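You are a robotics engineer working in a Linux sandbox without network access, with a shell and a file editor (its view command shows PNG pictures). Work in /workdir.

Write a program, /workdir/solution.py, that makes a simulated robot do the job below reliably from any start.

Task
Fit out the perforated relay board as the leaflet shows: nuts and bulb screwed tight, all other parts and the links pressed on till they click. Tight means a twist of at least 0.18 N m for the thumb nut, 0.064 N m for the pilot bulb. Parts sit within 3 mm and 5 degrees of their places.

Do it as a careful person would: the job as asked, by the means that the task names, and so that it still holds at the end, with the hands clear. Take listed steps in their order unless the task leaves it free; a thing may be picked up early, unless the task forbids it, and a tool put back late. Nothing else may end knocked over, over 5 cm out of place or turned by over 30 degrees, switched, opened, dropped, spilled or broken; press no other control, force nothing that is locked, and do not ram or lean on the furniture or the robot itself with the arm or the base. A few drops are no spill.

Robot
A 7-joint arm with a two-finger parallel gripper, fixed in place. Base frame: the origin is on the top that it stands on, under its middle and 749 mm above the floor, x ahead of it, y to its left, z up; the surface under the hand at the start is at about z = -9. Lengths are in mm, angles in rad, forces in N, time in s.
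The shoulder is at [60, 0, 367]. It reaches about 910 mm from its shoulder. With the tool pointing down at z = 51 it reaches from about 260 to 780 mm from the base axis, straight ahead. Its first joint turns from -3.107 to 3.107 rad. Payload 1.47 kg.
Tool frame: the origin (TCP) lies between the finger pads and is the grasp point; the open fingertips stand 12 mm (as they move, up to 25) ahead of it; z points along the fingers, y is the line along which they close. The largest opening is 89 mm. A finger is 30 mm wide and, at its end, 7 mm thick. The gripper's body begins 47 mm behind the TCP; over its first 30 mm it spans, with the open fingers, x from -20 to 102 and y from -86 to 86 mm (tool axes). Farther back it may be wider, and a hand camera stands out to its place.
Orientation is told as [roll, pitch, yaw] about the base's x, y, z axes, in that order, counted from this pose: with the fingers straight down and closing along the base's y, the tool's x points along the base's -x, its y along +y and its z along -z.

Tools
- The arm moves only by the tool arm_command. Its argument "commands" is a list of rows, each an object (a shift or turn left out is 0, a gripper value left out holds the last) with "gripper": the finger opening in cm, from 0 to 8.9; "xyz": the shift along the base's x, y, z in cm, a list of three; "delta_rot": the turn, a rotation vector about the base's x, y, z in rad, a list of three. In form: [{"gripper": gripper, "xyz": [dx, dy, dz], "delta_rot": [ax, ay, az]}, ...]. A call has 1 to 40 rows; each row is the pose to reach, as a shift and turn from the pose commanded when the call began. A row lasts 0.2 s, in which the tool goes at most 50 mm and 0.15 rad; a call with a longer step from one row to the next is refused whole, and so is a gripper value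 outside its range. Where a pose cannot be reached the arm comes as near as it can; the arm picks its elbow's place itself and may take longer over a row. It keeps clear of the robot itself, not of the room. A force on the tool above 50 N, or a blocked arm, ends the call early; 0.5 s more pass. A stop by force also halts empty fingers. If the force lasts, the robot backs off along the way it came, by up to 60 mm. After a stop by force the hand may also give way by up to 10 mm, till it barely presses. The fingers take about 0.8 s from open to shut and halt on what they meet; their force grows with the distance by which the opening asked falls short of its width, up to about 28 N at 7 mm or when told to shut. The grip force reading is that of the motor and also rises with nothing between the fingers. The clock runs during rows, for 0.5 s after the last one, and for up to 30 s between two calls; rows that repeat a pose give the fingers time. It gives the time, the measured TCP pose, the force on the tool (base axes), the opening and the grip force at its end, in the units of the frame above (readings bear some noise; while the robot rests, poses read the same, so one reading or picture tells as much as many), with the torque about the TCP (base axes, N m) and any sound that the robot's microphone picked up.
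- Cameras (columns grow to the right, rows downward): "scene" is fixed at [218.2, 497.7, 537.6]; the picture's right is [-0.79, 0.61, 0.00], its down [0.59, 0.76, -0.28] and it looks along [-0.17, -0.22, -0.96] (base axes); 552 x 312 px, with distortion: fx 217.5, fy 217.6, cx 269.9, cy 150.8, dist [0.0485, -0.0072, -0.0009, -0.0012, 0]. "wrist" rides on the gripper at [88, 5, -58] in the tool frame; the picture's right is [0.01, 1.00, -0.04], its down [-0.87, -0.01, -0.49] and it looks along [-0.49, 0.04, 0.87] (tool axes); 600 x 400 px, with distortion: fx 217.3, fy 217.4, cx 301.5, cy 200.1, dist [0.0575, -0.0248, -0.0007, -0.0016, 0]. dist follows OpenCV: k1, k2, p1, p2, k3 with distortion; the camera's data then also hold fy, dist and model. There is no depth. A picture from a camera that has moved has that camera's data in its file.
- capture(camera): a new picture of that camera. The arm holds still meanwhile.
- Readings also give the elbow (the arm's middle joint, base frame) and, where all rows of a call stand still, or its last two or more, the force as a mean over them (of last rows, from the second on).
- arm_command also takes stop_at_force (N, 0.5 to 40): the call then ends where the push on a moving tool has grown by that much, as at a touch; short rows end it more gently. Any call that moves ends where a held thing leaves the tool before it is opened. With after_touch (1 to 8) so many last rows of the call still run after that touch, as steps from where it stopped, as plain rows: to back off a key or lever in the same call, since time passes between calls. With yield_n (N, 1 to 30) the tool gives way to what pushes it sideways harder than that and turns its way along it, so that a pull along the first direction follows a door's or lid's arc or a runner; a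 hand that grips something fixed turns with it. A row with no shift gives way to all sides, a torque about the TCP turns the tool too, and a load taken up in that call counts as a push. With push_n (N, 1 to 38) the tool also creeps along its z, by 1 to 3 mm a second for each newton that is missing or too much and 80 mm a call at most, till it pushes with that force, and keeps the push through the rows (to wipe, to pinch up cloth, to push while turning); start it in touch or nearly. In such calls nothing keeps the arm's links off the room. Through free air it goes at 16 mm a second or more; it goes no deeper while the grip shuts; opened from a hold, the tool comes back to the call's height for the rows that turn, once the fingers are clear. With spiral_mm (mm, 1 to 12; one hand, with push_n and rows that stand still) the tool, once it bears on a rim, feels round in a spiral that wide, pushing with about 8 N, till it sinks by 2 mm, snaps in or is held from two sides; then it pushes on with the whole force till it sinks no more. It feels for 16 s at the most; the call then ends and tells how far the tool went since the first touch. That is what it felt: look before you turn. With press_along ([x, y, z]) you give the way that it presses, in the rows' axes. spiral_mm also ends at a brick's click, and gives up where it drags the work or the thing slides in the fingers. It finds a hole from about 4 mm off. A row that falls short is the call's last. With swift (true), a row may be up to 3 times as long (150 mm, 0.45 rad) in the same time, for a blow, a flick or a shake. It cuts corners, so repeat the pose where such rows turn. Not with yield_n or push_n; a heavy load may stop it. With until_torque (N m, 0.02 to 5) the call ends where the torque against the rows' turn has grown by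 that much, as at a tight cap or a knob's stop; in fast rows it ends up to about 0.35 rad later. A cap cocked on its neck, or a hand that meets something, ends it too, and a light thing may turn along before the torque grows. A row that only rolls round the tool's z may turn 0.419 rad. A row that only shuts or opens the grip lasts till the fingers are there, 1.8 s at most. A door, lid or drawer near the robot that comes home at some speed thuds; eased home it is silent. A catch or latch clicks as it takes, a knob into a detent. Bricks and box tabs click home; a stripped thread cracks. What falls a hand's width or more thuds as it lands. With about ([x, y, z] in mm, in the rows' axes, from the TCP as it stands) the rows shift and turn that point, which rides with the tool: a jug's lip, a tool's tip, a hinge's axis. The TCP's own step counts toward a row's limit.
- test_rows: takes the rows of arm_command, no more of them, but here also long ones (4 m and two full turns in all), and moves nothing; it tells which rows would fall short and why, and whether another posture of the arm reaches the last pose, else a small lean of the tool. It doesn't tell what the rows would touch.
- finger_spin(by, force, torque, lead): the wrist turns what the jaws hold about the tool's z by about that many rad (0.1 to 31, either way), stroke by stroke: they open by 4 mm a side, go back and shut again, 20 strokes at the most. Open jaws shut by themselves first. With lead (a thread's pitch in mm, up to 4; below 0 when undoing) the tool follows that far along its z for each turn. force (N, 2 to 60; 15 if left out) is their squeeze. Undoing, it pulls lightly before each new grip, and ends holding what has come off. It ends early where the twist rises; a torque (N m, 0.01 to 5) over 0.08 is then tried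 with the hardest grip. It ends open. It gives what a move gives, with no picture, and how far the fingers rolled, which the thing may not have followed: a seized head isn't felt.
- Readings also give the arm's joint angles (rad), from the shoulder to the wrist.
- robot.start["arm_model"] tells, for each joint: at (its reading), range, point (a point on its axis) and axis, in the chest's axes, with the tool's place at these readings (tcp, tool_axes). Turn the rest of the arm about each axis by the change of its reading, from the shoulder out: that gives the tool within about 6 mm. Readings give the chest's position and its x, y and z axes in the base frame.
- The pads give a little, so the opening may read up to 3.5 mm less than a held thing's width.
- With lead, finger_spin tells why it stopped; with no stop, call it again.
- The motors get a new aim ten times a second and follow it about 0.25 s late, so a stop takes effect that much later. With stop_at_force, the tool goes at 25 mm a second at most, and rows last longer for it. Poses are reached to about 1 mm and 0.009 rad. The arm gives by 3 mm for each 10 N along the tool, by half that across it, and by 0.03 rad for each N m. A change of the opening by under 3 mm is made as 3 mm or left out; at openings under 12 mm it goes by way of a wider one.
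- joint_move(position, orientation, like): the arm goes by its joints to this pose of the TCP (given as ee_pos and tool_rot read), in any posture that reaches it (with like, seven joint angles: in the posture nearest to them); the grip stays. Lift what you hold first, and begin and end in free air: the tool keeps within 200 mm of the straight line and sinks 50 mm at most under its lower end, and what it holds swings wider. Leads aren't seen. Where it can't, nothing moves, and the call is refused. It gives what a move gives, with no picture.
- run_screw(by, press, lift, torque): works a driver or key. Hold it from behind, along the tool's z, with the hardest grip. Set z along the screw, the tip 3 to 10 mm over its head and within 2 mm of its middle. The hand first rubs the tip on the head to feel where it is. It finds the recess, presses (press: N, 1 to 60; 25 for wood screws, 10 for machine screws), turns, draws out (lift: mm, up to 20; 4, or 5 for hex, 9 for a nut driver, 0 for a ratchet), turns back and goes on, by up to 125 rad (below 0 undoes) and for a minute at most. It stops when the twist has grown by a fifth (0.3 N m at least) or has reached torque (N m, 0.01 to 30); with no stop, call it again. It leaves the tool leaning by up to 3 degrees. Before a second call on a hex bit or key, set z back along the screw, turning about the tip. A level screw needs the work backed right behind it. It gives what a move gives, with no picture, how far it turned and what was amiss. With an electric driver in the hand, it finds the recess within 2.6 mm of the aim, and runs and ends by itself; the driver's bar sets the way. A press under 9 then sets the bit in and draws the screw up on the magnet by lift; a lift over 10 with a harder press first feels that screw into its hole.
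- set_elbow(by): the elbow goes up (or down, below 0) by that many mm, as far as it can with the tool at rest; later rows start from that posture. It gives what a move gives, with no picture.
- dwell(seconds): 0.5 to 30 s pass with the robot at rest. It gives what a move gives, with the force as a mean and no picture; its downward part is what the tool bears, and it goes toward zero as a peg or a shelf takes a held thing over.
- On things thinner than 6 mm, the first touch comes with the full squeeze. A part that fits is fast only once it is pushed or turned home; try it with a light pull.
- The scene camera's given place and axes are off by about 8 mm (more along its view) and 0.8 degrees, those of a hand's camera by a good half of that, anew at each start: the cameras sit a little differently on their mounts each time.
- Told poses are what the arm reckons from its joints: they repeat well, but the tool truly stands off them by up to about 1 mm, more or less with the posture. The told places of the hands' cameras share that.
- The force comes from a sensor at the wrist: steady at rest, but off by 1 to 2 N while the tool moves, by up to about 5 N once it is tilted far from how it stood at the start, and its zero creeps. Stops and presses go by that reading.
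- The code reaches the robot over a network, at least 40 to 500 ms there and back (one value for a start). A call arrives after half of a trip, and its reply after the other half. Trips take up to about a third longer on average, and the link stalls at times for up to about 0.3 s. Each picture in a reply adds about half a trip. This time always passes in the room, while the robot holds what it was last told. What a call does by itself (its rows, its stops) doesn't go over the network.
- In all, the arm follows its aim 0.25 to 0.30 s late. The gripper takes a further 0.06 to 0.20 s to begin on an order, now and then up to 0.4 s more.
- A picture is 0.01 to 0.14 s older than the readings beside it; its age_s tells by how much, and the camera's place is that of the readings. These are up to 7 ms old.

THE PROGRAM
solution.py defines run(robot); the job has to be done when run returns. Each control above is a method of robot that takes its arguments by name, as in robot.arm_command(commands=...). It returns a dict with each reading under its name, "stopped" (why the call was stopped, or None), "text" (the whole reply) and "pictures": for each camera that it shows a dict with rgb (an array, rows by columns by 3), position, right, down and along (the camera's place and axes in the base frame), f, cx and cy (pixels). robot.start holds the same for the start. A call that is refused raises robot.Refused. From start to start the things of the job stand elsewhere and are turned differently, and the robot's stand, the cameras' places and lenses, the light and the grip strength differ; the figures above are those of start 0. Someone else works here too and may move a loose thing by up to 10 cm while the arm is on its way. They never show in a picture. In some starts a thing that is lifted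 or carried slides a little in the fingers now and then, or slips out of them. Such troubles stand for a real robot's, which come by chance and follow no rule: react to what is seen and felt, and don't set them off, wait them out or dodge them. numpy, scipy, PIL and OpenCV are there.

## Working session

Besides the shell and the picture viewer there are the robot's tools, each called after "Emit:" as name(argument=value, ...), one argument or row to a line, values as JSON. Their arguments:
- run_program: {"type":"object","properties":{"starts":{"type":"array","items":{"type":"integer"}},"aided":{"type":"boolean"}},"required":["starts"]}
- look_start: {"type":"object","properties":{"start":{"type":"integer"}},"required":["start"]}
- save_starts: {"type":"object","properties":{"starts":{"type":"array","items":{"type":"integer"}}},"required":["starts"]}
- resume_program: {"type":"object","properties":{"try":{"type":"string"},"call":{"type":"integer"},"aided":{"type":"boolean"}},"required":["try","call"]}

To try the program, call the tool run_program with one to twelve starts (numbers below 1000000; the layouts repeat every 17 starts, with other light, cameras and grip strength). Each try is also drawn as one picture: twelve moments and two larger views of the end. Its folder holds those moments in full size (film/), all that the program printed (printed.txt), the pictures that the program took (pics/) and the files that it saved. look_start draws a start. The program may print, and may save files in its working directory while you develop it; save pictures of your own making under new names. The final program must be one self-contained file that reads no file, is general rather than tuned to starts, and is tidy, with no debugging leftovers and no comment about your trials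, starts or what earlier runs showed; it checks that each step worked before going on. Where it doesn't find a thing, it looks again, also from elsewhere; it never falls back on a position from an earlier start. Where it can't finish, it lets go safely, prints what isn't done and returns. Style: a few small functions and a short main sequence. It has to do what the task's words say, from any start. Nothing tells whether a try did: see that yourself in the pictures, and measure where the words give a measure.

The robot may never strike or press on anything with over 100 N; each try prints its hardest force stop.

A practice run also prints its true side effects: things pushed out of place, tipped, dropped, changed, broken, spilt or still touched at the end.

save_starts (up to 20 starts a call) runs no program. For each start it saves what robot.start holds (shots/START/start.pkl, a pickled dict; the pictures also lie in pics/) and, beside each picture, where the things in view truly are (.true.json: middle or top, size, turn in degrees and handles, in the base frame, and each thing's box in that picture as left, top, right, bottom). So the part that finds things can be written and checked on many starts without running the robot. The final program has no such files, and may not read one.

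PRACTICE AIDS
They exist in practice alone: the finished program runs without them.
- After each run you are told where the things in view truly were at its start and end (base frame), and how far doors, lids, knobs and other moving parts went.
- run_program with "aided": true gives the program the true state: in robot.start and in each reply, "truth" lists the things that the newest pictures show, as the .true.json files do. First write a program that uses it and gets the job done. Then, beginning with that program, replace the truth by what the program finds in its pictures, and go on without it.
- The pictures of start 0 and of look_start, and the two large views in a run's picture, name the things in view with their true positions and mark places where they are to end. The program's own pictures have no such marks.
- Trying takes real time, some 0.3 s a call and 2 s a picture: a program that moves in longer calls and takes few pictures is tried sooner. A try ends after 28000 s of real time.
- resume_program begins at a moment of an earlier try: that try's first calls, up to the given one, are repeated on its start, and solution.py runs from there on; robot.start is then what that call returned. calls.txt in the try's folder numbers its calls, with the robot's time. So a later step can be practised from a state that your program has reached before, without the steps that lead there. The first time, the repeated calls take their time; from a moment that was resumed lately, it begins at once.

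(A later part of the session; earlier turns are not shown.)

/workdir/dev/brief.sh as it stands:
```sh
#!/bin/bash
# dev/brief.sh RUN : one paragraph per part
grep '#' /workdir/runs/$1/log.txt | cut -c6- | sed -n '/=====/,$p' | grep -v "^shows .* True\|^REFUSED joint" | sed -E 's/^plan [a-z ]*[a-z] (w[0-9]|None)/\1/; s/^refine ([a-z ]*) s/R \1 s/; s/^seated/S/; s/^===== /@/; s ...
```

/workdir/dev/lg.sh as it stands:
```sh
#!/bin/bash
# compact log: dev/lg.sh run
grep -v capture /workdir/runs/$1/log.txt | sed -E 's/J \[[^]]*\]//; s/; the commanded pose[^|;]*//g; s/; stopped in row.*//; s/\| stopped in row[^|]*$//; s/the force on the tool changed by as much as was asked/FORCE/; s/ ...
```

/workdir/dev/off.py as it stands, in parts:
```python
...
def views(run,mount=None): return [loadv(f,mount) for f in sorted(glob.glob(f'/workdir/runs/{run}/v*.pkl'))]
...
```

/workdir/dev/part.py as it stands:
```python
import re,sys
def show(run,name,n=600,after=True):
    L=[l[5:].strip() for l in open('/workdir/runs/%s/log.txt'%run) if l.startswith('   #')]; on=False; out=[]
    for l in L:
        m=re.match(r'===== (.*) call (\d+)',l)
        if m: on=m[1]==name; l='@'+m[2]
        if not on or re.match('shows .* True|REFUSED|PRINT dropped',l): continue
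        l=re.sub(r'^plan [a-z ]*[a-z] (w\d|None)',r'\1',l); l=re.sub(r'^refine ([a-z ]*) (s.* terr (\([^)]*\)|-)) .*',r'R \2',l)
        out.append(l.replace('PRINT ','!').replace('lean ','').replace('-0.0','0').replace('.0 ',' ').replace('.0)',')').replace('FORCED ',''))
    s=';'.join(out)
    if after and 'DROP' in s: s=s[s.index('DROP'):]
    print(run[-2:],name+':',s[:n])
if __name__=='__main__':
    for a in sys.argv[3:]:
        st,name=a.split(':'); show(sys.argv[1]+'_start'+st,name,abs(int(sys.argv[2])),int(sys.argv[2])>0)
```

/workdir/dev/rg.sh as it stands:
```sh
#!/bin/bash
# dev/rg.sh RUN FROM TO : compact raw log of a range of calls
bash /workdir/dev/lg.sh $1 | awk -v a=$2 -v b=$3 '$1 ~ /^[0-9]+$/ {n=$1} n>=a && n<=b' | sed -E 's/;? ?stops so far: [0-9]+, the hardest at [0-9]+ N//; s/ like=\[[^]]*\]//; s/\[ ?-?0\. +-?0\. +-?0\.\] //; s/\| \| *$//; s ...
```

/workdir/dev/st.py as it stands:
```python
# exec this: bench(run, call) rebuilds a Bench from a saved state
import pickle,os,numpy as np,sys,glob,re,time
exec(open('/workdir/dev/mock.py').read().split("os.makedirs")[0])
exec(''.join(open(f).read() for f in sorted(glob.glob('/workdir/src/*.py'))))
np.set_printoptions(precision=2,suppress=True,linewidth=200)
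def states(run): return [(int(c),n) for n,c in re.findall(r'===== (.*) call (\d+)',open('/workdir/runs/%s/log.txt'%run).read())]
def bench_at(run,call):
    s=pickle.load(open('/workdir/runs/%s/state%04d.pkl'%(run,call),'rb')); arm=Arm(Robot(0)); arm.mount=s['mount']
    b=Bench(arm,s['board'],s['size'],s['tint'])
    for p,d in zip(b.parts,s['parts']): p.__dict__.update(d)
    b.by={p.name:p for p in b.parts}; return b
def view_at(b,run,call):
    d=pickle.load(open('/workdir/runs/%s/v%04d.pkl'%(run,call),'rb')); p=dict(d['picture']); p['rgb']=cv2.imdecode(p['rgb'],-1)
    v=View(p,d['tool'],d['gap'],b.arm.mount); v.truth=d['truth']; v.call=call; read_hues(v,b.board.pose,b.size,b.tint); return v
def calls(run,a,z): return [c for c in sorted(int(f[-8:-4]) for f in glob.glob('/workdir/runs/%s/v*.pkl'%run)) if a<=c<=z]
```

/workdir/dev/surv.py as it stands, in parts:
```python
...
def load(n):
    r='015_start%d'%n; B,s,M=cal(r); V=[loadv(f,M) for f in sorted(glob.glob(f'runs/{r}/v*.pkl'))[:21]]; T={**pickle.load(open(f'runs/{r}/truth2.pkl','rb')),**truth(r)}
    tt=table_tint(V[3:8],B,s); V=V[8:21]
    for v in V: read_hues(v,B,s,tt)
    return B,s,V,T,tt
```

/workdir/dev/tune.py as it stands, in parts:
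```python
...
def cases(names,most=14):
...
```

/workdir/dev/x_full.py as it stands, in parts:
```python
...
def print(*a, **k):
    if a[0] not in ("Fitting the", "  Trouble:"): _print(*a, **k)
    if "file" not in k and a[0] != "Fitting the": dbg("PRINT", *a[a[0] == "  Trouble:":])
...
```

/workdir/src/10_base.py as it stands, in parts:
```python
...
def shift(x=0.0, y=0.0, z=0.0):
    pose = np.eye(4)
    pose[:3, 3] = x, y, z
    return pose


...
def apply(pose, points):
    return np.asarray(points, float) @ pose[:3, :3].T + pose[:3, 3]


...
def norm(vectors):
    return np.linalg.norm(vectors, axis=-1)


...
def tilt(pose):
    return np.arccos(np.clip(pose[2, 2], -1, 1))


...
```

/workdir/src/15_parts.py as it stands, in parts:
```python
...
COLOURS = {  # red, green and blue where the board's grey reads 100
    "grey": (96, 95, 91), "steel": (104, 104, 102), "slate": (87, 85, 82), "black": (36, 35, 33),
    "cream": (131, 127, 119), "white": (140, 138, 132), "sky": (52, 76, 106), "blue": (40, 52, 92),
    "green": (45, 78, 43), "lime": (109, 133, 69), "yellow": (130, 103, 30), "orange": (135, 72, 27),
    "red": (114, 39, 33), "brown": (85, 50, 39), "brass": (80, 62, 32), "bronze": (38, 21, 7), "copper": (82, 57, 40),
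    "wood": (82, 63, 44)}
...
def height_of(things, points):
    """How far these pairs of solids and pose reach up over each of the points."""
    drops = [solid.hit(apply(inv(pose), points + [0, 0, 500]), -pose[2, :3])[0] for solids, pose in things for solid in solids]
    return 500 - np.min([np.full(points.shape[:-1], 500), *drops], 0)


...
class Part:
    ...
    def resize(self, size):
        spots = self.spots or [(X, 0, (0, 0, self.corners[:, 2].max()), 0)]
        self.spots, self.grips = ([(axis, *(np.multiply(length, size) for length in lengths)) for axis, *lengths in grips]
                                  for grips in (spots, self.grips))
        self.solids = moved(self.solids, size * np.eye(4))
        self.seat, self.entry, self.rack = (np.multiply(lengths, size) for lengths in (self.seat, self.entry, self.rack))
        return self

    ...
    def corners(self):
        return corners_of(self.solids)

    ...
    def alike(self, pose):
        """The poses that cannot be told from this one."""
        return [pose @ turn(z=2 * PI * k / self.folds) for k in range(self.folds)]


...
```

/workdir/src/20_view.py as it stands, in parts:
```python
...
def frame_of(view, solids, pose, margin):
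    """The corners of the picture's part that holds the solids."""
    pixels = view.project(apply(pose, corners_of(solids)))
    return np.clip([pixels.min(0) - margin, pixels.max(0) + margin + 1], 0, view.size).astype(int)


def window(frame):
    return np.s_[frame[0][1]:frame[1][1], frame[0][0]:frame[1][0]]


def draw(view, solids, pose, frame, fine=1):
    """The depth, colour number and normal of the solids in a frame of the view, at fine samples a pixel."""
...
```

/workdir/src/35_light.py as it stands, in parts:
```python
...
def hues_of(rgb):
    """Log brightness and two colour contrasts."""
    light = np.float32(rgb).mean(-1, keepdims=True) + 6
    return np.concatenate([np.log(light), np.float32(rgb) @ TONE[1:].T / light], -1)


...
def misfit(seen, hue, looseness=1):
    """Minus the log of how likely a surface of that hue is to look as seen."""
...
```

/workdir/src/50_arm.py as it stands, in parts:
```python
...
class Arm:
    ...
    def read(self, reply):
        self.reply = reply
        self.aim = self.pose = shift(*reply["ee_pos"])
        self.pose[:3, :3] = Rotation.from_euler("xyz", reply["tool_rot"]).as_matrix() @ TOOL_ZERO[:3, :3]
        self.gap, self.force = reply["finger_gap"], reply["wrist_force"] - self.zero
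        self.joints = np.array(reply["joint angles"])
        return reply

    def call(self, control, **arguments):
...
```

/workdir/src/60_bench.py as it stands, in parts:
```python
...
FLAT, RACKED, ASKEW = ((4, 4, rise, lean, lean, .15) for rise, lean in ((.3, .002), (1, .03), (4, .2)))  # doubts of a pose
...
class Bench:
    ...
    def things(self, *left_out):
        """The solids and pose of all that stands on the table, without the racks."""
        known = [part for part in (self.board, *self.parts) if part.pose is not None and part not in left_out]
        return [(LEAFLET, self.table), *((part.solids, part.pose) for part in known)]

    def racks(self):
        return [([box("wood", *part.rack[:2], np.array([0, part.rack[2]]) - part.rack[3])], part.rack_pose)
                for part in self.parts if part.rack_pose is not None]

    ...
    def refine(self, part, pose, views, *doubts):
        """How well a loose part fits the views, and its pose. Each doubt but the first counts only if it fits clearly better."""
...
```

View /workdir/tmp/a.png

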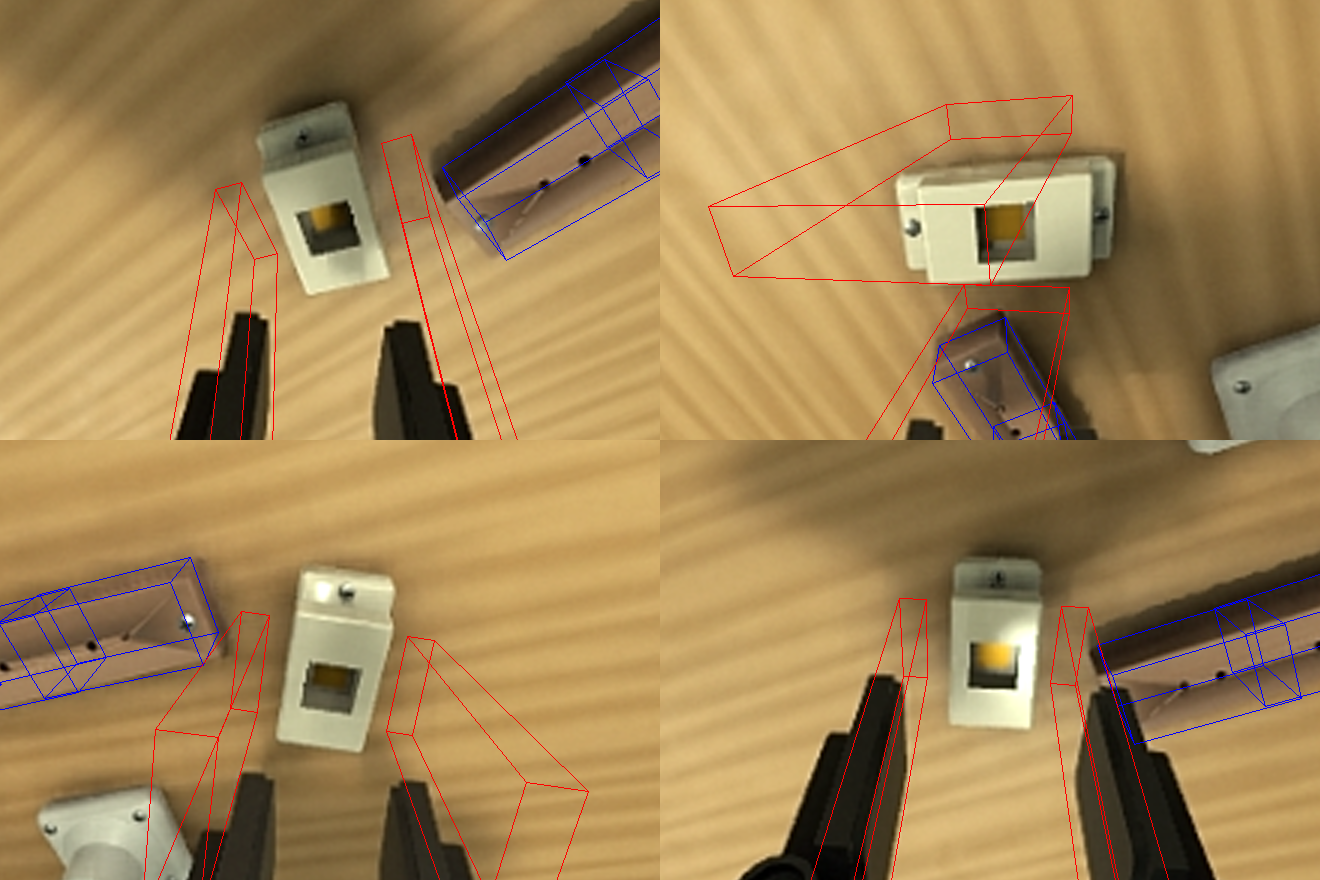

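```bash
cd /workdir; bash dev/brief.sh 023_start85 | head -14 | cut -c1-620; python3 dev/part.py 023 -900 "85:red link"; grep -h "shows" runs/023_start85/log.txt | head -14; cat tmp/w9.py; cat dev/cases.py
```

```text
rail call 70;R rail s0.56 q0.67 d1.2 (-0.4 0.1 -0.1 0 0);w36 lean 2 0 o31 s7.0;t 12.8 (-0.5 0.4) o0;slide 0 (1.1 1.1 0 -0.3 2);S rail q0.56 (0.6 -0.1 -0.1) (0 -0.7 -0.2 -0.1 0);
left nut call 114;R left nut s0.89 q0.72 d1.5 (-0.5 -1 0.7 0 0);w26 lean 18 18 o2 s4.5;PRINT it is not in the fingers as it should be;
left nut call 133;X q0.36 t54 (-7.7 2.4 -0.9 0 49);X q0.43 t180 (128 -27.5 -0.4 0 0);X q0.62 t9 (133.7 -10.6 -5 0 0);w26 lean 6 12 o5 s7.0;PRINT it is not in the fingers as it should be;
left nut call 172;X q0.49 t50 (-0.3 -0.1 0.4 0 49);None;None;None;None 8s;PRINT there is no way to hold it;
left nut call 189;X q0.52 t51 (-0.3 0.3 0.4 0 49);None;None;None;None 8s;PRINT there is no way to hold it;
left nut call 204;X q0.45 t50 (-0.2 0.2 0.9 0 49);None;None;None;None;PRINT there is no way to hold it;
left nut call 219;X q0.49 t51 (-0.4 0.2 0.1 0 49);None;None;None;None;PRINT there is no way to hold it;
left nut call 234;X q0.49 t50 (-0.3 0 0.6 0 49);None;None;None;None;PRINT there is no way to hold it;
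left nut call 249;X q0.47 t50 (-0.2 0.2 0.3 0 49);None;None;None;None;PRINT there is no way to hold it;
right nut call 264;R right nut s1.02 q0.75 d1.3 (-0.8 0.1 0.6 0 0);w26 lean 0 0 o0 s7.0;t 5 (0.3 -0.4) o0;spin 19 ;spin 15 the twist at t;S right nut q0.74 (0.7 0 -0.5) (-1.3 -0.2 0.7 0 0);S rail q0.56 (0.6 -0.3 -0.3) (0 -0.5 -0.2 -0.1 0);
grey relay call 321;shows switch False q0.37 d3.7 (-0.1 -0.8 -0.6 0.7 0);R switch s0.88 q0.83 d1.6 (0.1 -1.2 -0.9 0.2 0);R grey relay s0.61 q0.59 d1.2 (0 -1.1 -1 0.6 0);w47 lean 0 0 o0 s4.5;t 7.1 (-0.5 0.5) o1;p27/3 -0.3 (-0.2 0.2) o0;S grey relay q0.59 (-0.2 0.8 0.2) (-0.5 -0.4 -0.1 0.4 0);
blue relay call 379;R blue relay s0.46 q0.56 d0.8 (0.1 -1.1 -0.8 0.6 0);w47 lean 0 0 o0 s7.0;t 13.3 (0.1 0.1) o1;slide 5.4 (0.3 -0.2 6.4 -0.2 2);p25/4 5.3 (-0.2 0.8) o0;S blue relay q0.57 (0 1.1 0) (-0.2 -0.1 0 0.3 0);
grey block call 428;R grey block s0.86 q0.80 d1.3 (-0.1 -0.6 -1.4 0.4 0);w50 lean 0 0 o0 s7.0;t 1.9 (0 0.2) o1;p25/3 0.7 (0.2 0.4) o0;S grey block q0.74 (-0.2 0.6 0.5) (0.1 -0.1 -0.2 1.3 0);
85 red link: @774;R s0.79 q0.78 d1.4 terr (0.4 -0.6 -1.2 0.7 0);w21 1 0 o8 s4.5;EVENT left the tool 795;!it has slipped out of the fingers;seated grey relay q0.54 off (0.1 0.8 0) terr (-0.6 -0.4 -0.1 0.1 0);@803;X q0.59 t90 (-0.3 -1.1 -1.2 0.1 90);None;None;None;None;!there is no way to hold it;seated grey relay q0.54 off (0.3 0.8 -0.1) terr (-0.7 -0.5 -0.1 0.1 0);@828;X q0.60 t90 (-0.3 -0.8 -1.3 -0.2 90);None;None;None;None;!there is no way to hold it;seated grey relay q0.54 off (0.3 0.5 -0.2) terr (-0.8 -0.3 -0.1 0 0);@854;X q0.61 t90 (-0.6 -0.9 -1.3 -0.1 90);None;None;None;None;!there is no way to hold it;seated grey relay q0.54 off (0.1 0.7 -0.2) terr (-0.7 -0.4 -0.1 0.1 0);@880;X q0.60 t90 (-0.5 -0.6 -1.3 -0.4 90);None;None;None;None;!there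 is no way to hold it;seated grey relay q0.55 off (0.1 0.8 0) terr (-0.7 -0.4 -0.1 0.2 0);@906;X q0.62 t90 (-0.3 -0.9 -1.2 0 90);None;None;None;None;!there is
   # shows right nut True q0.68 d1.0 (-1.2 -0.6 0.3 0.0 0.0)
   # shows grey block True q0.91 d0.5 (-0.0 -0.6 -1.2 0.5 0.0)
   # shows green block True q0.73 d0.6 (-0.5 -0.3 -0.9 -0.2 0.0)
   # shows lampholder True q0.84 d0.5 (-0.8 -0.9 -0.1 -0.1 0.0)
   # shows rail True q0.51 d0.4 (-0.4 0.1 -0.1 -0.0 0.0)
   # shows right nut True q0.67 d0.5 (-1.2 -0.6 0.3 0.0 0.0)
   # shows left nut True q0.25 d0.4 (-13.2 -52.9 0.8 0.0 0.0)
   # shows right nut True q0.80 d1.1 (-1.2 -0.6 0.3 0.0 0.0)
   # shows left nut True q0.60 d1.6 (133.7 -10.6 -5.0 0.0 0.0)
   # shows right nut True q0.86 d1.3 (-1.2 -0.6 0.3 0.0 0.0)
   # shows grey block True q0.90 d0.1 (-0.0 -0.6 -1.2 0.5 0.0)
   # shows grey block True q0.91 d0.2 (-0.0 -0.6 -1.2 0.5 0.0)
   # shows lampholder True q0.89 d0.3 (-0.8 -0.9 -0.1 -0.1 0.0)
   # shows blue block True q0.86 d0.1 (-0.8 -0.1 -1.4 -0.3 0.0)
# fits of all rests at the examine calls of a run
exec(open('/workdir/dev/st.py').read().replace('/workdir/src/','/workdir/old/src_023/')); exec(open('/workdir/dev/cases.py').read())
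run=sys.argv[1]; out=[]; seen=[]
for c,w,name in marks(run):
    if w!='examine': continue
    s=pickle.load(open('/workdir/runs/%s/state%04d.pkl'%(run,c),'rb')); b=bench_at(run,c); p=b.by[name]; m=apply(p.pose,p.middle)
    if sum(n==name for n,_ in seen)>=4 or any(n==name and norm(m-q)<20 for n,q in seen): continue
    seen.append((name,m)); cs=calls(run,c,c+30)[:3]
    if len(cs)<3: continue
    views=[view_at(b,run,k) for k in cs]
    poses=[pose for _,pose in b.guesses(p,views,b.ground_under(p),(25,25),1)]+[p.pose]
    out.append(dict(run=run,call=c,name=name,views=cs,fits=[b.refine(p,pose,views,FLAT,ASKEW) for pose in poses],truth=[t for v in views for t in v.truth or [] if t['name']==tn(name)]))
pickle.dump(out,open('/workdir/tmp/ex_%s.pkl'%run,'wb'))
# exec after st.py: cases(run) = the first seek after each drop, with its views
NM={'rail':'mounting rail','left nut':'thumb nut','right nut':'thumb nut','breaker':'safety breaker','switch':'surface switch','lampholder':'batten lampholder','bulb':'pilot bulb'}
def tn(n): return NM.get(n) or n.replace('relay','overload relay').replace('block','terminal block').replace('link','terminal link').replace('cover','dial cover')
def marks(run): return [(int(c),w,n.strip()) for c,w,n in (l.split(' ',2) for l in open('/workdir/runs/%s/marks.txt'%run))]
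def drops(run):
    out=[];n=0
    for l in open('/workdir/runs/%s/log.txt'%run):
        if l[0].isdigit(): n=int(l.split()[0])
        m=re.search(r'===== (.*) call',l)
        if m: name=m[1]
        if 'FORCED DROP' in l or 'PRINT it has slipped' in l: out.append((n,name))
    return out
def truths(run,a,z,name):
    for c in calls(run,a,z):
        d=pickle.load(open('/workdir/runs/%s/v%04d.pkl'%(run,c),'rb'))
        for t in d['truth'] or []:
            if t['name']==tn(name): yield c,t,np.array(d['picture']['position'])
def case(run,drop,name):
    "state call of the seek, its views, the last call before the part was touched again, the truth"
    ms=[m for m in marks(run) if m[0]>=drop]
    k=next((i for i,m in enumerate(ms) if m[1]=='seek4' and m[2]==name),None)
    if k is None: return None
    c=ms[k][0]; end=10**6; n=0
    for l in open('/workdir/runs/%s/log.txt'%run):
        if l[0].isdigit(): n=int(l.split()[0])
        if n>c and ('stop_at_force' in l or '=====' in l and name not in l): end=n; break
    b=bench_at(run,c); ts=list(truths(run,c-12,end,name))
    if 'nut' in name:
        other=[p for p in b.parts if 'nut' in p.name and p.name!=name][0]; ts=[t for t in ts if norm(t[1]['centre'][:2]-other.pose[:2,3])>12]
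    return dict(run=run,name=name,drop=drop,call=c,far=calls(run,0,c)[-4:],end=end,truth=ts[0][1] if ts else None,near=sorted((round(norm(p-t['centre'])),c) for c,t,p in ts))
```

```bash
cd /workdir && export OMP_NUM_THREADS=1 OPENBLAS_NUM_THREADS=1 && bash dev/rg.sh 023_start85 120 133 170;  bash dev/rg.sh 023_start85 786 797 170; cat > dev/mv.py <<'E'
# python3 dev/mv.py RUN call... -> tmp/a.png montage of the views
import sys,pickle,cv2,numpy as np,glob
run=sys.argv[1]; have=sorted(int(f[-8:-4]) for f in glob.glob('/workdir/runs/%s/v*.pkl'%run)); ims=[]
for c in map(int,sys.argv[2:]):
    c=min(h for h in have if h>=c); im=cv2.imdecode(pickle.load(open('/workdir/runs/%s/v%04d.pkl'%(run,c),'rb'))['picture']['rgb'],-1)[...,::-1]
    im=np.uint8(255*(im/255.)**.75).copy(); cv2.putText(im,str(c),(5,20),0,.7,(0,255,255),2); ims.append(im)
w=2 if len(ims)<=4 else 3; ims+=[ims[0]*0]*(-len(ims)%w)
if w==3: ims=[cv2.resize(i,(510,340),interpolation=cv2.INTER_AREA) for i in ims]
cv2.imwrite('/workdir/tmp/a.png',np.vstack([np.hstack(ims[k:k+w]) for k in range(0,len(ims),w)]))
E
python3 dev/mv.py 023_start85 119 126 182 184 816 818
```

```text
121 joint_m [ 262.28 -119.62 54.72] [ 0. -0. 2.61] -> [262.3 -119.3 54.6] [-0.002 0.0 2.608] F [0.2 0.2 -0.1] [-0.03 0.03 0.0] g 41.3 0.0 
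123 joint_m [ 259.73 -101.15 54.72] [0. 0. 0.81] -> [260.2 -100.3 54.5] [-0.004 0.002 0.808] F [0.1 0.3 0.0] [-0.05 0.02 -0.01] g 41.3 0.1 
 # refine left nut s0.89 q0.72 d1.5 terr (-0.5 -1.0 0.7 0.0 0.0) (191.1 -78.0 -8.9)
 # plan left nut w26 lean 18 18 o2 s4.5
125 n2 [ 3.6 -1.8 39.7] -> [263.8 -103.5 95.0] [-0.003 0.002 0.81] F [0.3 0.4 -0.5] [-0.05 0.04 -0.01] g 41.3 0.1 
126 joint_m [193.02 -79.49 94.43] [ 0. -0.31 2.47] -> [193.2 -79.6 94.8] [0.005 -0.314 2.473] F [0.2 0.2 -0.5] [0.0 0.04 0.02] g 41.3 0.0 
127 n2 [ -0. 0. -26.6] g3.5 saf=10 -> [193.7 -80.0 68.0] [-0.004 -0.316 2.477] F [0.2 0.0 -0.3] [0.01 0.03 0.01] g 35.1 0.1 
 # shows left nut True q0.25 d0.4 (-13.2 -52.9 0.8 0.0 0.0)
129 n3 [ 0. 0. -22.] -> [193.9 -80.0 45.7] [-0.004 -0.316 2.475] F [0.0 0.0 -0.5] [0.01 0.02 0.01] g 35.1 0.0 
130 n9 [ 0. 0. -19.6] saf=5 -> [193.5 -79.6 26.3] [-0.004 -0.316 2.475] F [0.1 0.1 -0.2] [0.01 0.01 0.02] g 35.1 0.0 
131 n1 [ 0. -0. -0.] g0.0 -> [193.4 -79.6 26.3] [-0.004 -0.316 2.475] F [0.1 0.1 -0.2] [0.01 0.01 0.02] g 0.0 21.1 
 # PRINT it is not in the fingers as it should be
132 n1 [ 0. -0. -0.] g0.0 -> [193.5 -79.6 26.3] [-0.004 -0.316 2.475] F [0.1 0.1 -0.4] [0.02 0.01 0.02] g 0.0 20.9 
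133 n5 [ 0. 0. 40.] -> [193.4 -79.5 65.6] [-0.004 -0.316 2.475] F [0.2 -0.2 -0.7] [0.06 0.05 0.01] g 0.0 21.3 
 # ===== left nut call 133
786 joint_m [ 0.69 436.97 95.22] [ 0.02 0.01 -2.61] -> [0.5 437.2 95.2] [0.019 0.01 -2.613] F [0.9 -0.7 -0.2] [0.11 0.12 0.0] g 19.9 0.0 
787 n2 [ 0. -0. -0.] g2.99 saf=10 -> [0.6 437.2 95.2] [0.019 0.01 -2.613] F [0.9 -0.4 -0.4] [0.06 0.13 0.0] g 30.0 0.0 
 # shows red link True q0.88 d0.3 (0.4 -0.6 -1.2 0.7 0.0)
789 n3 [ 0. 0. -22.] -> [0.9 437.0 73.0] [0.019 0.01 -2.613] F [0.6 -0.4 -0.1] [0.07 0.08 0.01] g 30.0 0.0 
790 n10 [ 0. 0. -21.2] saf=5 -> [0.9 436.8 51.8] [0.019 0.01 -2.613] F [0.9 -0.2 -0.1] [0.04 0.13 -0.01] g 30.0 0.2 
791 n1 [ 0. -0. -0.] g0.0 -> [0.9 436.9 52.0] [0.019 0.01 -2.613] F [0.9 -0.5 0.3] [0.1 0.14 -0.01] g 20.3 27.7 
792 n2 [ 0. 0. 16.] -> [1.3 437.1 68.4] [0.019 0.01 -2.613] F [0.9 -0.5 -0.5] [0.08 0.13 0.0] g 20.3 28.1 
793 n2 [-0. 0. 39.] -> [0.2 436.6 106.9] [0.019 0.01 -2.613] F [0.9 -0.3 -0.4] [0.06 0.12 -0.01] g 20.3 27.6 
794 joint_m [ 49. 396.16 107. ] [ 0.03 0.01 -2.6 ] -> [48.8 396.2 107.1] [0.026 0.016 -2.604] F [0.9 -0.4 -0.4] [0.08 0.12 0.0] g 20.3 27.9 
795 joint_m [ 87.82 360.79 105.79] [ 0.03 0.01 -2.6 ] -> [87.4 361.4 105.7] [0.021 0.014 -2.602] F [0.5 -0.4 -0.2] [0.07 0.07 0.0] g 0.0 22.1 | the held thing left the to
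 # EVENT left the tool 795
 # PRINT it has slipped out of the fingers
796 n1 [-0. 0. -0.] g0.0 -> [87.3 361.8 105.9] [0.021 0.014 -2.602] F [0.6 -0.3 0.0] [0.05 0.09 0.0] g 0.0 21.8 
797 n5 [ 0. 0. 40.] -> [87.4 362.3 146.0] [0.019 0.016 -2.602] F [0.7 -0.5 -0.4] [0.08 0.09 0.0] g 0.0 22.2 
```

View /workdir/tmp/a.png

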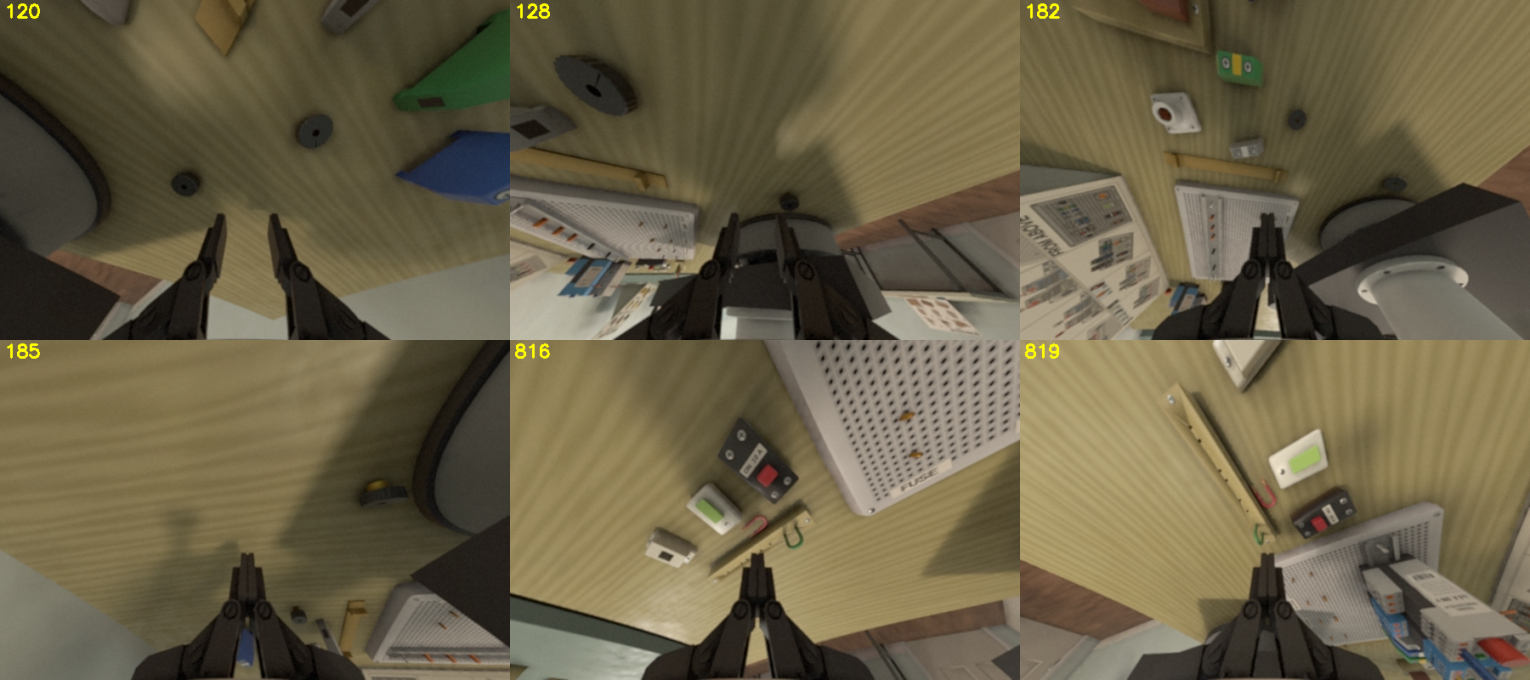

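```bash
cd /workdir && export OMP_NUM_THREADS=1 OPENBLAS_NUM_THREADS=1 && pgrep -f w9.py; (python3 tmp/w9.py 023_start85; python3 tmp/w9.py 023_start88; python3 tmp/w9.py 023_start86) & (cd /workdir; export OMP_NUM_THREADS=1 OPENBLAS_NUM_THREADS=1; python3 tmp/w9.py 022_start84); wait; cd /workdir; cat > tmp/x5.py <<'E'
exec(open('/workdir/dev/st.py').read()); exec(open('/workdir/dev/cases.py').read())
HU=hues_of(np.array(list(COLOURS.values())))
def colouring(sights,solids,pose):
    sc=[];cs=[];ms=[]
    for view,front in sights:
        frame=frame_of(view,solids,pose,3)
        if not np.ptp(frame,axis=0).all(): continue
        depth,colours,_=draw(view,solids,pose,frame); w=window(frame); seen=depth<front[w]
        m=misfit(view.hues[w][seen],HU[colours[seen]]); ms.append(m)
        sc.append(np.exp(view.least_misfit[w][seen]-m)); cs.append(colours[seen])
    if not sc: return 0,0,0,0
    sc,cs,ms=map(np.concatenate,(sc,cs,ms))
    if not len(sc): return 0,0,0,0
    n=np.bincount(cs); ok=n>0; mean=np.bincount(cs,sc)[ok]/n[ok]
    return sc.mean(),np.exp(np.average(np.log(mean+.03),weights=n[ok]**.5)),np.median(ms),len(sc)
out=[]
for f in sorted(glob.glob('/workdir/tmp/ex_02*.pkl'))[int(sys.argv[1])::2]:
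    for e in pickle.load(open(f,'rb')):
        b=bench_at(e['run'],e['call']); p=b.by[e['name']]; views=[view_at(b,e['run'],k) for k in e['views']]
        sights=b.sights(views,b.things(p)+b.racks()); e['rows']=[]
        for q,pose in e['fits']:
            c=apply(pose,(p.corners.min(0)+p.corners.max(0))/2); t=min(e['truth'],key=lambda t:norm(t['centre']-c),default=None)
            d,dt=(norm(t['centre']-c),abs(np.degrees(tilt(pose))-t['tilt'])) if t else (999,0)
            pts=apply(pose,p.corners)
            gap=(pts[:,2]-b.table[2,3]-height_of([(s,shift(z=-b.table[2,3])@P) for s,P in b.things(p)[1:]+b.racks()],pts*[1,1,0])).min()
            e['rows'].append(dict(q=q,d=d,dt=dt,tilt=np.degrees(tilt(pose)),col=colouring(sights,p.solids,pose),low=pts[:,2].min()-b.table[2,3],gap=gap,tt=t and t['tilt'],rest=np.degrees(min(np.arccos(np.clip(a[2,:3]@pose[2,:3],-1,1)) for r in p.rests for a in p.alike(r)))))
        out.append(e)
pickle.dump(out,open('/workdir/tmp/feat%s.pkl'%sys.argv[1],'wb'))
E
export OMP_NUM_THREADS=1 OPENBLAS_NUM_THREADS=1; python3 tmp/x5.py 0 & python3 tmp/x5.py 1; wait; ls -la tmp/feat*
```

```text
-rw-r--r-- 1 agent agent 434683 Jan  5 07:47 tmp/feat0.pkl
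-rw-r--r-- 1 agent agent 391087 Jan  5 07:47 tmp/feat1.pkl
```

```bash
cd /workdir && cat > tmp/x6.py <<'E'
import pickle,numpy as np
E=sum((pickle.load(open('/workdir/tmp/feat%d.pkl'%k,'rb')) for k in (0,1)),[])
good=lambda r:r['d']<4.5 and r['dt']<16
def f(r): return 'q%.2f c%.2f/%.2f m%.1f t%.0f r%.0f g%.1f d%.0f'%(r['q'],*r['col'][:3],r['tilt'],r['rest'],r['gap'],r['d'])
if __name__=='__main__':
    print(len(E),sum(any(map(good,e['rows'])) for e in E))
    G=[max(filter(good,e['rows']),key=lambda r:r['q']) for e in E if any(map(good,e['rows']))]
    for k,v in dict(q=[r['q'] for r in G],c0=[r['col'][0] for r in G],c1=[r['col'][1] for r in G],m=[r['col'][2] for r in G],gap=[r['gap'] for r in G],rest=[r['rest'] for r in G]).items(): print(k,np.percentile(v,[0,3,10,50,90,97,100]).round(2))
    for e in E:
        b=max(e['rows'],key=lambda r:r['q']+.03*(r['tilt']<17)); g=max(filter(good,e['rows']),key=lambda r:r['q'],default=None)
        if not good(b) and b['q']>.4: print(e['run'][-2:],e['call'],e['name'],'|',f(b),'|',f(g) if g else b['tt'])
E
python3 tmp/x6.py
```

```text
319 157
q [-0.02  0.15  0.41  0.67  0.83  0.88  0.92]
c0 [0.25 0.42 0.54 0.77 0.92 0.96 1.  ]
c1 [0.28 0.38 0.51 0.71 0.86 0.93 0.99]
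m [0.17 0.31 0.55 1.88 3.11 4.53 5.96]
gap [-45.19 -13.42  -7.86  -0.18   0.57   1.03   4.58]
rest [0.000e+00 0.000e+00 0.000e+00 3.000e-02 8.120e+00 1.782e+01 4.025e+01]
68 1806 white cover | q0.58 c0.56/0.59 m0.5 t90 r0 g-3.0 d148 | 180
68 2275 red link | q0.55 c0.04/0.06 m4.5 t75 r18 g3.5 d33 | 90
68 2306 red link | q0.48 c0.45/0.48 m3.7 t75 r15 g-21.8 d71 | 90
68 2355 red link | q0.54 c0.06/0.10 m4.7 t76 r15 g-1.1 d79 | 90
70 1205 lampholder | q0.59 c0.68/0.70 m0.4 t121 r7 g0.6 d999 | None
70 1249 lampholder | q0.76 c0.90/0.84 m0.6 t0 r0 g0.0 d999 | None
70 1330 bulb | q0.54 c0.81/0.72 m2.0 t101 r23 g-16.8 d999 | None
70 1387 bulb | q0.44 c0.99/0.84 m2.0 t1 r1 g-14.4 d999 | None
70 1533 fuse carrier | q0.48 c0.13/0.14 m2.8 t82 r9 g-6.4 d204 | 90
72 571 grey block | q0.51 c0.70/0.68 m0.9 t9 r9 g-12.4 d3 | q0.51 c0.82/0.85 m0.6 t168 r12 g-8.8 d1
72 1010 red cover | q0.45 c0.00/0.03 m7.6 t9 r9 g-72.5 d308 | 180
72 1025 red cover | q0.62 c0.01/0.04 m4.5 t74 r17 g-4.9 d191 | 180
72 1521 blue link | q0.48 c0.09/0.13 m14.0 t90 r0 g-1.1 d10 | 0
72 2006 red link | q0.48 c0.29/0.31 m2.2 t90 r0 g-8.3 d12 | 0
72 2446 switch | q0.85 c0.93/0.95 m1.2 t3 r3 g-6.7 d999 | None
75 1512 white cover | q0.53 c0.57/0.60 m0.6 t85 r5 g-6.5 d76 | 0
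75 1660 white cover | q0.50 c0.74/0.77 m0.4 t90 r0 g0.1 d139 | 0
75 2172 red link | q0.41 c0.20/0.19 m5.4 t101 r16 g-8.8 d251 | 90
75 2179 red link | q0.50 c0.04/0.06 m6.0 t97 r15 g-16.9 d241 | 90
75 2212 red link | q0.50 c0.17/0.19 m5.0 t91 r18 g-3.0 d167 | 90
75 2690 fuse carrier | q0.50 c0.01/0.04 m8.6 t90 r14 g-10.8 d999 | None
75 2703 fuse carrier | q0.43 c0.03/0.06 m4.2 t90 r0 g-58.8 d999 | None
75 2709 fuse carrier | q0.44 c0.06/0.07 m8.0 t90 r0 g-7.4 d999 | None
78 170 left nut | q0.61 c0.18/0.20 m5.5 t90 r0 g-16.1 d205 | 49
78 196 left nut | q0.53 c0.46/0.38 m4.3 t51 r3 g-73.5 d156 | 49
78 1749 fuse base | q0.69 c0.86/0.89 m1.0 t180 r0 g-0.0 d999 | None
78 1890 breaker | q0.70 c0.69/0.77 m1.2 t0 r0 g-0.1 d999 | None
78 1962 switch | q0.83 c0.83/0.82 m0.3 t90 r0 g0.5 d999 | None
78 2000 switch | q0.80 c0.88/0.90 m0.4 t0 r0 g0.5 d999 | None
85 149 left nut | q0.65 c0.17/0.19 m8.3 t90 r0 g0.3 d149 | 0
85 157 left nut | q0.82 c0.24/0.19 m2.5 t57 r6 g-7.9 d133 | 0
69 730 red cover | q0.60 c0.00/0.03 m7.0 t100 r10 g-0.3 d445 | 90
69 759 red cover | q0.40 c0.04/0.07 m7.2 t12 r12 g-18.4 d514 | 90
69 1241 green link | q0.47 c0.54/0.40 m4.3 t97 r8 g-79.8 d6 | 116
69 2309 switch | q0.47 c0.61/0.32 m0.6 t0 r0 g3.5 d4 | q0.45 c0.81/0.84 m0.3 t180 r0 g0.8 d1
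69 2732 lampholder | q0.85 c0.76/0.78 m0.5 t0 r0 g-4.9 d999 | None
69 2809 bulb | q0.49 c0.90/0.82 m1.9 t90 r12 g-0.9 d999 | None
69 2857 bulb | q0.46 c0.99/0.77 m1.9 t1 r1 g-14.0 d999 | None
71 737 white cover | q0.66 c0.25/0.28 m1.7 t5 r5 g-78.7 d4 | q0.56 c0.25/0.28 m1.7 t90 r0 g-0.0 d2
71 1137 fuse base | q0.41 c0.06/0.09 m19.6 t10 r10 g-10.7 d224 | 127
71 1647 bulb | q0.61 c0.89/0.81 m2.3 t90 r12 g0.3 d999 | None
71 1699 bulb | q0.61 c0.94/0.72 m2.8 t4 r4 g-14.8 d999 | None
71 1817 fuse carrier | q0.49 c0.55/0.27 m3.4 t3 r3 g-7.0 d999 | None
74 1044 red cover | q0.51 c0.67/0.70 m2.9 t8 r8 g0.5 d1 | q0.52 c0.67/0.70 m2.9 t180 r0 g-0.2 d1
74 1256 red link | q0.46 c0.07/0.10 m4.4 t90 r0 g0.0 d21 | 90
74 1703 switch | q0.70 c0.41/0.21 m0.7 t2 r2 g4.9 d6 | q0.60 c0.53/0.56 m0.6 t180 r0 g0.2 d0
74 2103 fuse carrier | q0.53 c0.11/0.13 m3.1 t93 r3 g-13.5 d134 | 90
76 1199 green link | q0.46 c0.01/0.04 m6.9 t90 r0 g-0.0 d326 | 90
76 1213 green link | q0.44 c0.03/0.05 m6.3 t90 r0 g-10.0 d330 | 90
76 2031 bulb | q0.40 c0.71/0.69 m1.7 t79 r0 g-6.0 d999 | None
81 1046 red link | q0.46 c0.45/0.44 m3.0 t80 r30 g-6.5 d11 | 90
81 1052 red link | q0.46 c0.01/0.05 m5.8 t0 r90 g-7.3 d49 | 90
81 1200 red link | q0.51 c0.42/0.36 m3.4 t86 r30 g-4.9 d12 | 90
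81 1355 green link | q0.41 c0.00/0.03 m6.9 t90 r0 g-11.4 d100 | 90
81 1468 green link | q0.44 c0.00/0.03 m6.4 t90 r0 g-30.8 d81 | 90
81 1863 switch | q0.72 c0.64/0.28 m0.5 t4 r4 g4.9 d6 | q0.57 c0.87/0.90 m0.3 t180 r0 g0.8 d1
81 1959 switch | q0.58 c0.44/0.24 m0.6 t6 r6 g4.2 d5 | q0.53 c0.60/0.63 m0.5 t180 r0 g-0.0 d2
81 2149 switch | q0.52 c0.51/0.25 m0.4 t6 r6 g3.9 d5 | q0.46 c0.69/0.72 m0.4 t180 r0 g0.4 d1
84 431 right nut | q0.49 c0.16/0.19 m19.6 t5 r5 g-23.7 d317 | 0
84 437 right nut | q0.55 c0.31/0.30 m1.8 t79 r11 g-19.3 d330 | 0
```

```bash
cd /workdir && export OMP_NUM_THREADS=1 OPENBLAS_NUM_THREADS=1 && cat > tmp/x7.py <<'E'
exec(open('/workdir/tmp/x5.py').read().split("out=[]")[0])
res={}
for r in sorted(glob.glob('/workdir/runs/023_*'))[int(sys.argv[1])::2]:
    run=os.path.basename(r); S=states(run); seen=set()
    for (c,name),(z,_) in zip(S,S[1:]+[(9999,0)]):
        if name in seen: continue
        seen.add(name); b=bench_at(run,c); p=b.by[name]
        L=open(r+'/log.txt').read(); g=next((int(m[1]) for m in re.finditer(r'\n(\d+) [^\n]* g0.0 ',L) if int(m[1])>c),None)
        if g is None or g>z: continue
        cs=calls(run,c,g); views=[view_at(b,run,k) for k in cs]
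        q,pose=b.refine(p,p.pose,views[-4:-1],FLAT if not p.rack[3] else RACKED)
        if q<.35: continue
        s=b.sights(views,b.things(p)+b.racks())
        res.setdefault(name,[]).append((int(run[9:]),q,colouring(s[-4:-1],p.solids,pose)[1],colouring(s[-1:],p.solids,pose)[1],colouring(s[-5:-4],p.solids,pose)[1]))
pickle.dump(res,open('/workdir/tmp/col%s.pkl'%sys.argv[1],'wb'))
E
python3 tmp/x7.py 0 & python3 tmp/x7.py 1; wait; python3 - <<'E'
import pickle,numpy as np
R=[pickle.load(open('/workdir/tmp/col%d.pkl'%k,'rb')) for k in (0,1)]
for n in R[0]:
    a=np.array(R[0][n]+R[1].get(n,[])); print(n.ljust(13),*('%s %.2f %.2f %.2f |'%(k,*np.sort(a[:,i][a[:,i]>0].tolist()+[9,9])[:2],np.median(a[:,i])) for i,k in enumerate(['','q','close','pick','far']) if i))
E
```

```text
rail          q 0.59 0.59 0.65 | close 0.60 0.66 0.77 | pick 0.45 0.69 0.79 | far 0.43 0.62 0.74 |
left nut      q 0.60 0.65 0.72 | close 0.49 0.66 0.75 | pick 0.03 0.36 0.62 | far 0.33 0.47 0.71 |
right nut     q 0.66 0.66 0.76 | close 0.71 0.74 0.77 | pick 0.10 0.47 0.69 | far 0.50 0.53 0.80 |
grey relay    q 0.48 0.50 0.57 | close 0.51 0.52 0.60 | pick 0.36 0.41 0.54 | far 0.48 0.53 0.59 |
blue relay    q 0.48 0.49 0.52 | close 0.52 0.53 0.57 | pick 0.51 0.52 0.55 | far 0.51 0.55 0.57 |
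grey block    q 0.61 0.62 0.66 | close 0.50 0.52 0.75 | pick 0.29 0.33 0.64 | far 0.75 0.81 0.85 |
blue block    q 0.74 0.77 0.80 | close 0.63 0.74 0.82 | pick 0.72 0.73 0.86 | far 0.71 0.77 0.81 |
green block   q 0.66 0.71 0.75 | close 0.62 0.72 0.77 | pick 0.44 0.70 0.79 | far 0.75 0.76 0.80 |
red cover     q 0.73 0.77 0.79 | close 0.78 0.85 0.86 | pick 0.58 0.74 0.81 | far 0.71 0.90 0.96 |
white cover   q 0.80 0.83 0.87 | close 0.30 0.37 0.58 | pick 0.23 0.32 0.43 | far 0.26 0.44 0.53 |
blue link     q 0.74 0.78 0.81 | close 0.57 0.59 0.74 | pick 0.16 0.23 0.57 | far 0.33 0.65 0.75 |
yellow link   q 0.57 0.59 0.62 | close 0.36 0.64 0.89 | pick 0.08 0.26 0.78 | far 0.51 0.81 1.00 |
red link      q 0.68 0.74 0.76 | close 0.50 0.59 0.82 | pick 0.17 0.25 0.69 | far 0.37 0.47 0.83 |
green link    q 0.72 0.75 0.80 | close 0.45 0.50 0.69 | pick 0.22 0.27 0.49 | far 0.44 0.44 0.59 |
fuse base     q 0.57 0.65 0.68 | close 0.37 0.46 0.60 | pick 0.35 0.44 0.53 | far 0.43 0.45 0.49 |
breaker       q 0.69 0.69 0.71 | close 0.63 0.72 0.73 | pick 0.54 0.57 0.71 | far 0.61 0.64 0.74 |
switch        q 0.67 0.68 0.77 | close 0.55 0.75 0.84 | pick 0.54 0.77 0.81 | far 0.54 0.58 0.70 |
lampholder    q 0.76 0.79 0.81 | close 0.38 0.57 0.73 | pick 0.34 0.45 0.68 | far 0.20 0.22 0.00 |
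bulb          q 0.39 0.39 0.48 | close 0.60 0.69 0.78 | pick 0.34 0.42 0.64 | far 0.10 0.41 0.00 |
fuse carrier  q 0.78 0.79 0.82 | close 0.39 0.54 0.69 | pick 0.35 0.36 0.60 | far 0.18 0.38 0.00 |
```

```bash
cd /workdir && cat dev/drops.py | head -30; python3 dev/drops.py 022 | cut -c1-420
```

```text
import re,sys,glob,collections
tot=collections.Counter()
for d in sorted(glob.glob('/workdir/runs/%s_start*'%sys.argv[1])):
    L=[l[5:].strip() for l in open(d+'/log.txt') if l.startswith('   #')]
    left=[l for l in L if 'Not done' in l]; left=left[0].split(': ')[1].split(', ') if left else []
    parts=collections.OrderedDict(); cur=None
    for l in L:
        m=re.match(r'===== (.*) call',l)
        if m: cur=parts.setdefault(m[1],[])
        elif cur is not None: cur.append(l)
    out=[];ok=[]
    for n,ls in parts.items():
        drop=any('DROP' in l or 'slipped' in l for l in ls); tr=[re.sub(r'PRINT (it is |it has |it does |there is |the arm did )?','',l)[:14] for l in ls if l.startswith('PRINT') and 'dropped' not in l and 'Not done' not in l and 'All parts' not in l]
        tot[n.split()[-1],drop,n not in left]+=1
        if n in left or tr: out.append('%s%s%s %s'%('!' if n in left else '',n,'' if drop else '(ND)',','.join('%s*%d'%x for x in collections.Counter(tr).items())))
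        elif drop: ok.append(n.split()[-1])
    print(d.split('start')[1],'ok:',' '.join(ok),'|',' | '.join(out))
print({k:(tot[k,True,True],tot[k,True,False]) for k in dict.fromkeys(k[0] for k in tot)})
68 ok: nut relay block link bulb | !left nut slipped out of*1,not in the fin*7 | grey relay(ND) not go on*1 | green block(ND) not get there *2 | !red cover not in the fin*1,not go on*4,slipped out of*1,no way to hold*1 | !white cover not in the fin*4,not get there *3 | !red link no way to hold*2,something is i*3,not in the fin*2 | !breaker something is i*6 | !switch  | fuse carrier no way to hold*1,not go on*1
69 ok: nut nut lampholder bulb | blue relay something is i*1 | !blue block no way to hold*7 | !red cover no way to hold*7 | !green link no way to hold*7 | !fuse base no way to hold*4,not go on*1 | breaker(ND) no way to hold*5 | !switch not go on*7
70 ok: breaker lampholder bulb | !rail slipped out of*1,not to be foun*7 | !fuse carrier not get there *7
71 ok: cover bulb carrier | !blue block not get there *5 | !white cover no way to hold*7 | fuse base something is i*1 | breaker not get there *1,not go on*1
72 ok: nut nut relay block link link breaker switch | blue block slipped out of*1 | !green block no way to hold*7 | !red cover not in the fin*1,something is i*1,not go on*5 | !yellow link no way to hold*3,not in the fin*4 | !fuse base no way to hold*3,moved*2,no place to lo*2
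74 ok: nut block breaker lampholder | blue relay moved*1 | green block slipped out of*1 | !red cover no way to hold*4,slipped out of*1,moved*1 | !red link no way to hold*7 | !switch no way to hold*7 | fuse carrier no free way*1,no way to hold*1
75 ok: nut relay block block | !grey block not in the fin*6,not to be foun*1 | !red cover not get there *7 | !white cover no way to hold*6,not in the fin*1 | !yellow link no way to hold*7 | red link no way to hold*1,not in the fin*1 | !fuse carrier no way to hold*7
76 ok: nut nut link | !green block no way to hold*7 | !green link no way to hold*7 | !fuse base moved*7 | !bulb something is i*7
78 ok: rail block base switch | !left nut not in the fin*3,no way to hold*4 | !grey relay something is i*7 | blue relay moved*1,slipped out of*1 | !blue block no way to hold*7 | !white cover not go on*5,not fast*2 | breaker(ND) something is i*1
81 ok: rail relay block breaker bulb | white cover not in the fin*2 | !red link not in the fin*7 | !green link no way to hold*6 | !fuse base no way to hold*7 | !switch not seen in it*2,not go on*3,not in the fin*2
83 ok: block block block link link breaker bulb | !left nut no way to hold*7 | !right nut not get there *5 | grey relay not to be foun*5 | white cover not in the fin*1
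84 ok: block base bulb | rail not get there *1 | left nut no way to hold*1 | !right nut no way to hold*7 | !grey relay not to be foun*7 | !grey block not in the fin*3,not get there *1,not to be foun*3 | !yellow link no way to hold*7 | !breaker slipped out of*1,no way to hold*6 | !fuse carrier no way to hold*7
{'rail': (3, 1), 'nut': (10, 5), 'relay': (8, 2), 'block': (13, 7), 'cover': (3, 9), 'link': (7, 9), 'base': (3, 4), 'breaker': (6, 2), 'switch': (2, 4), 'lampholder': (3, 0), 'bulb': (7, 1), 'carrier': (3, 3)}
```

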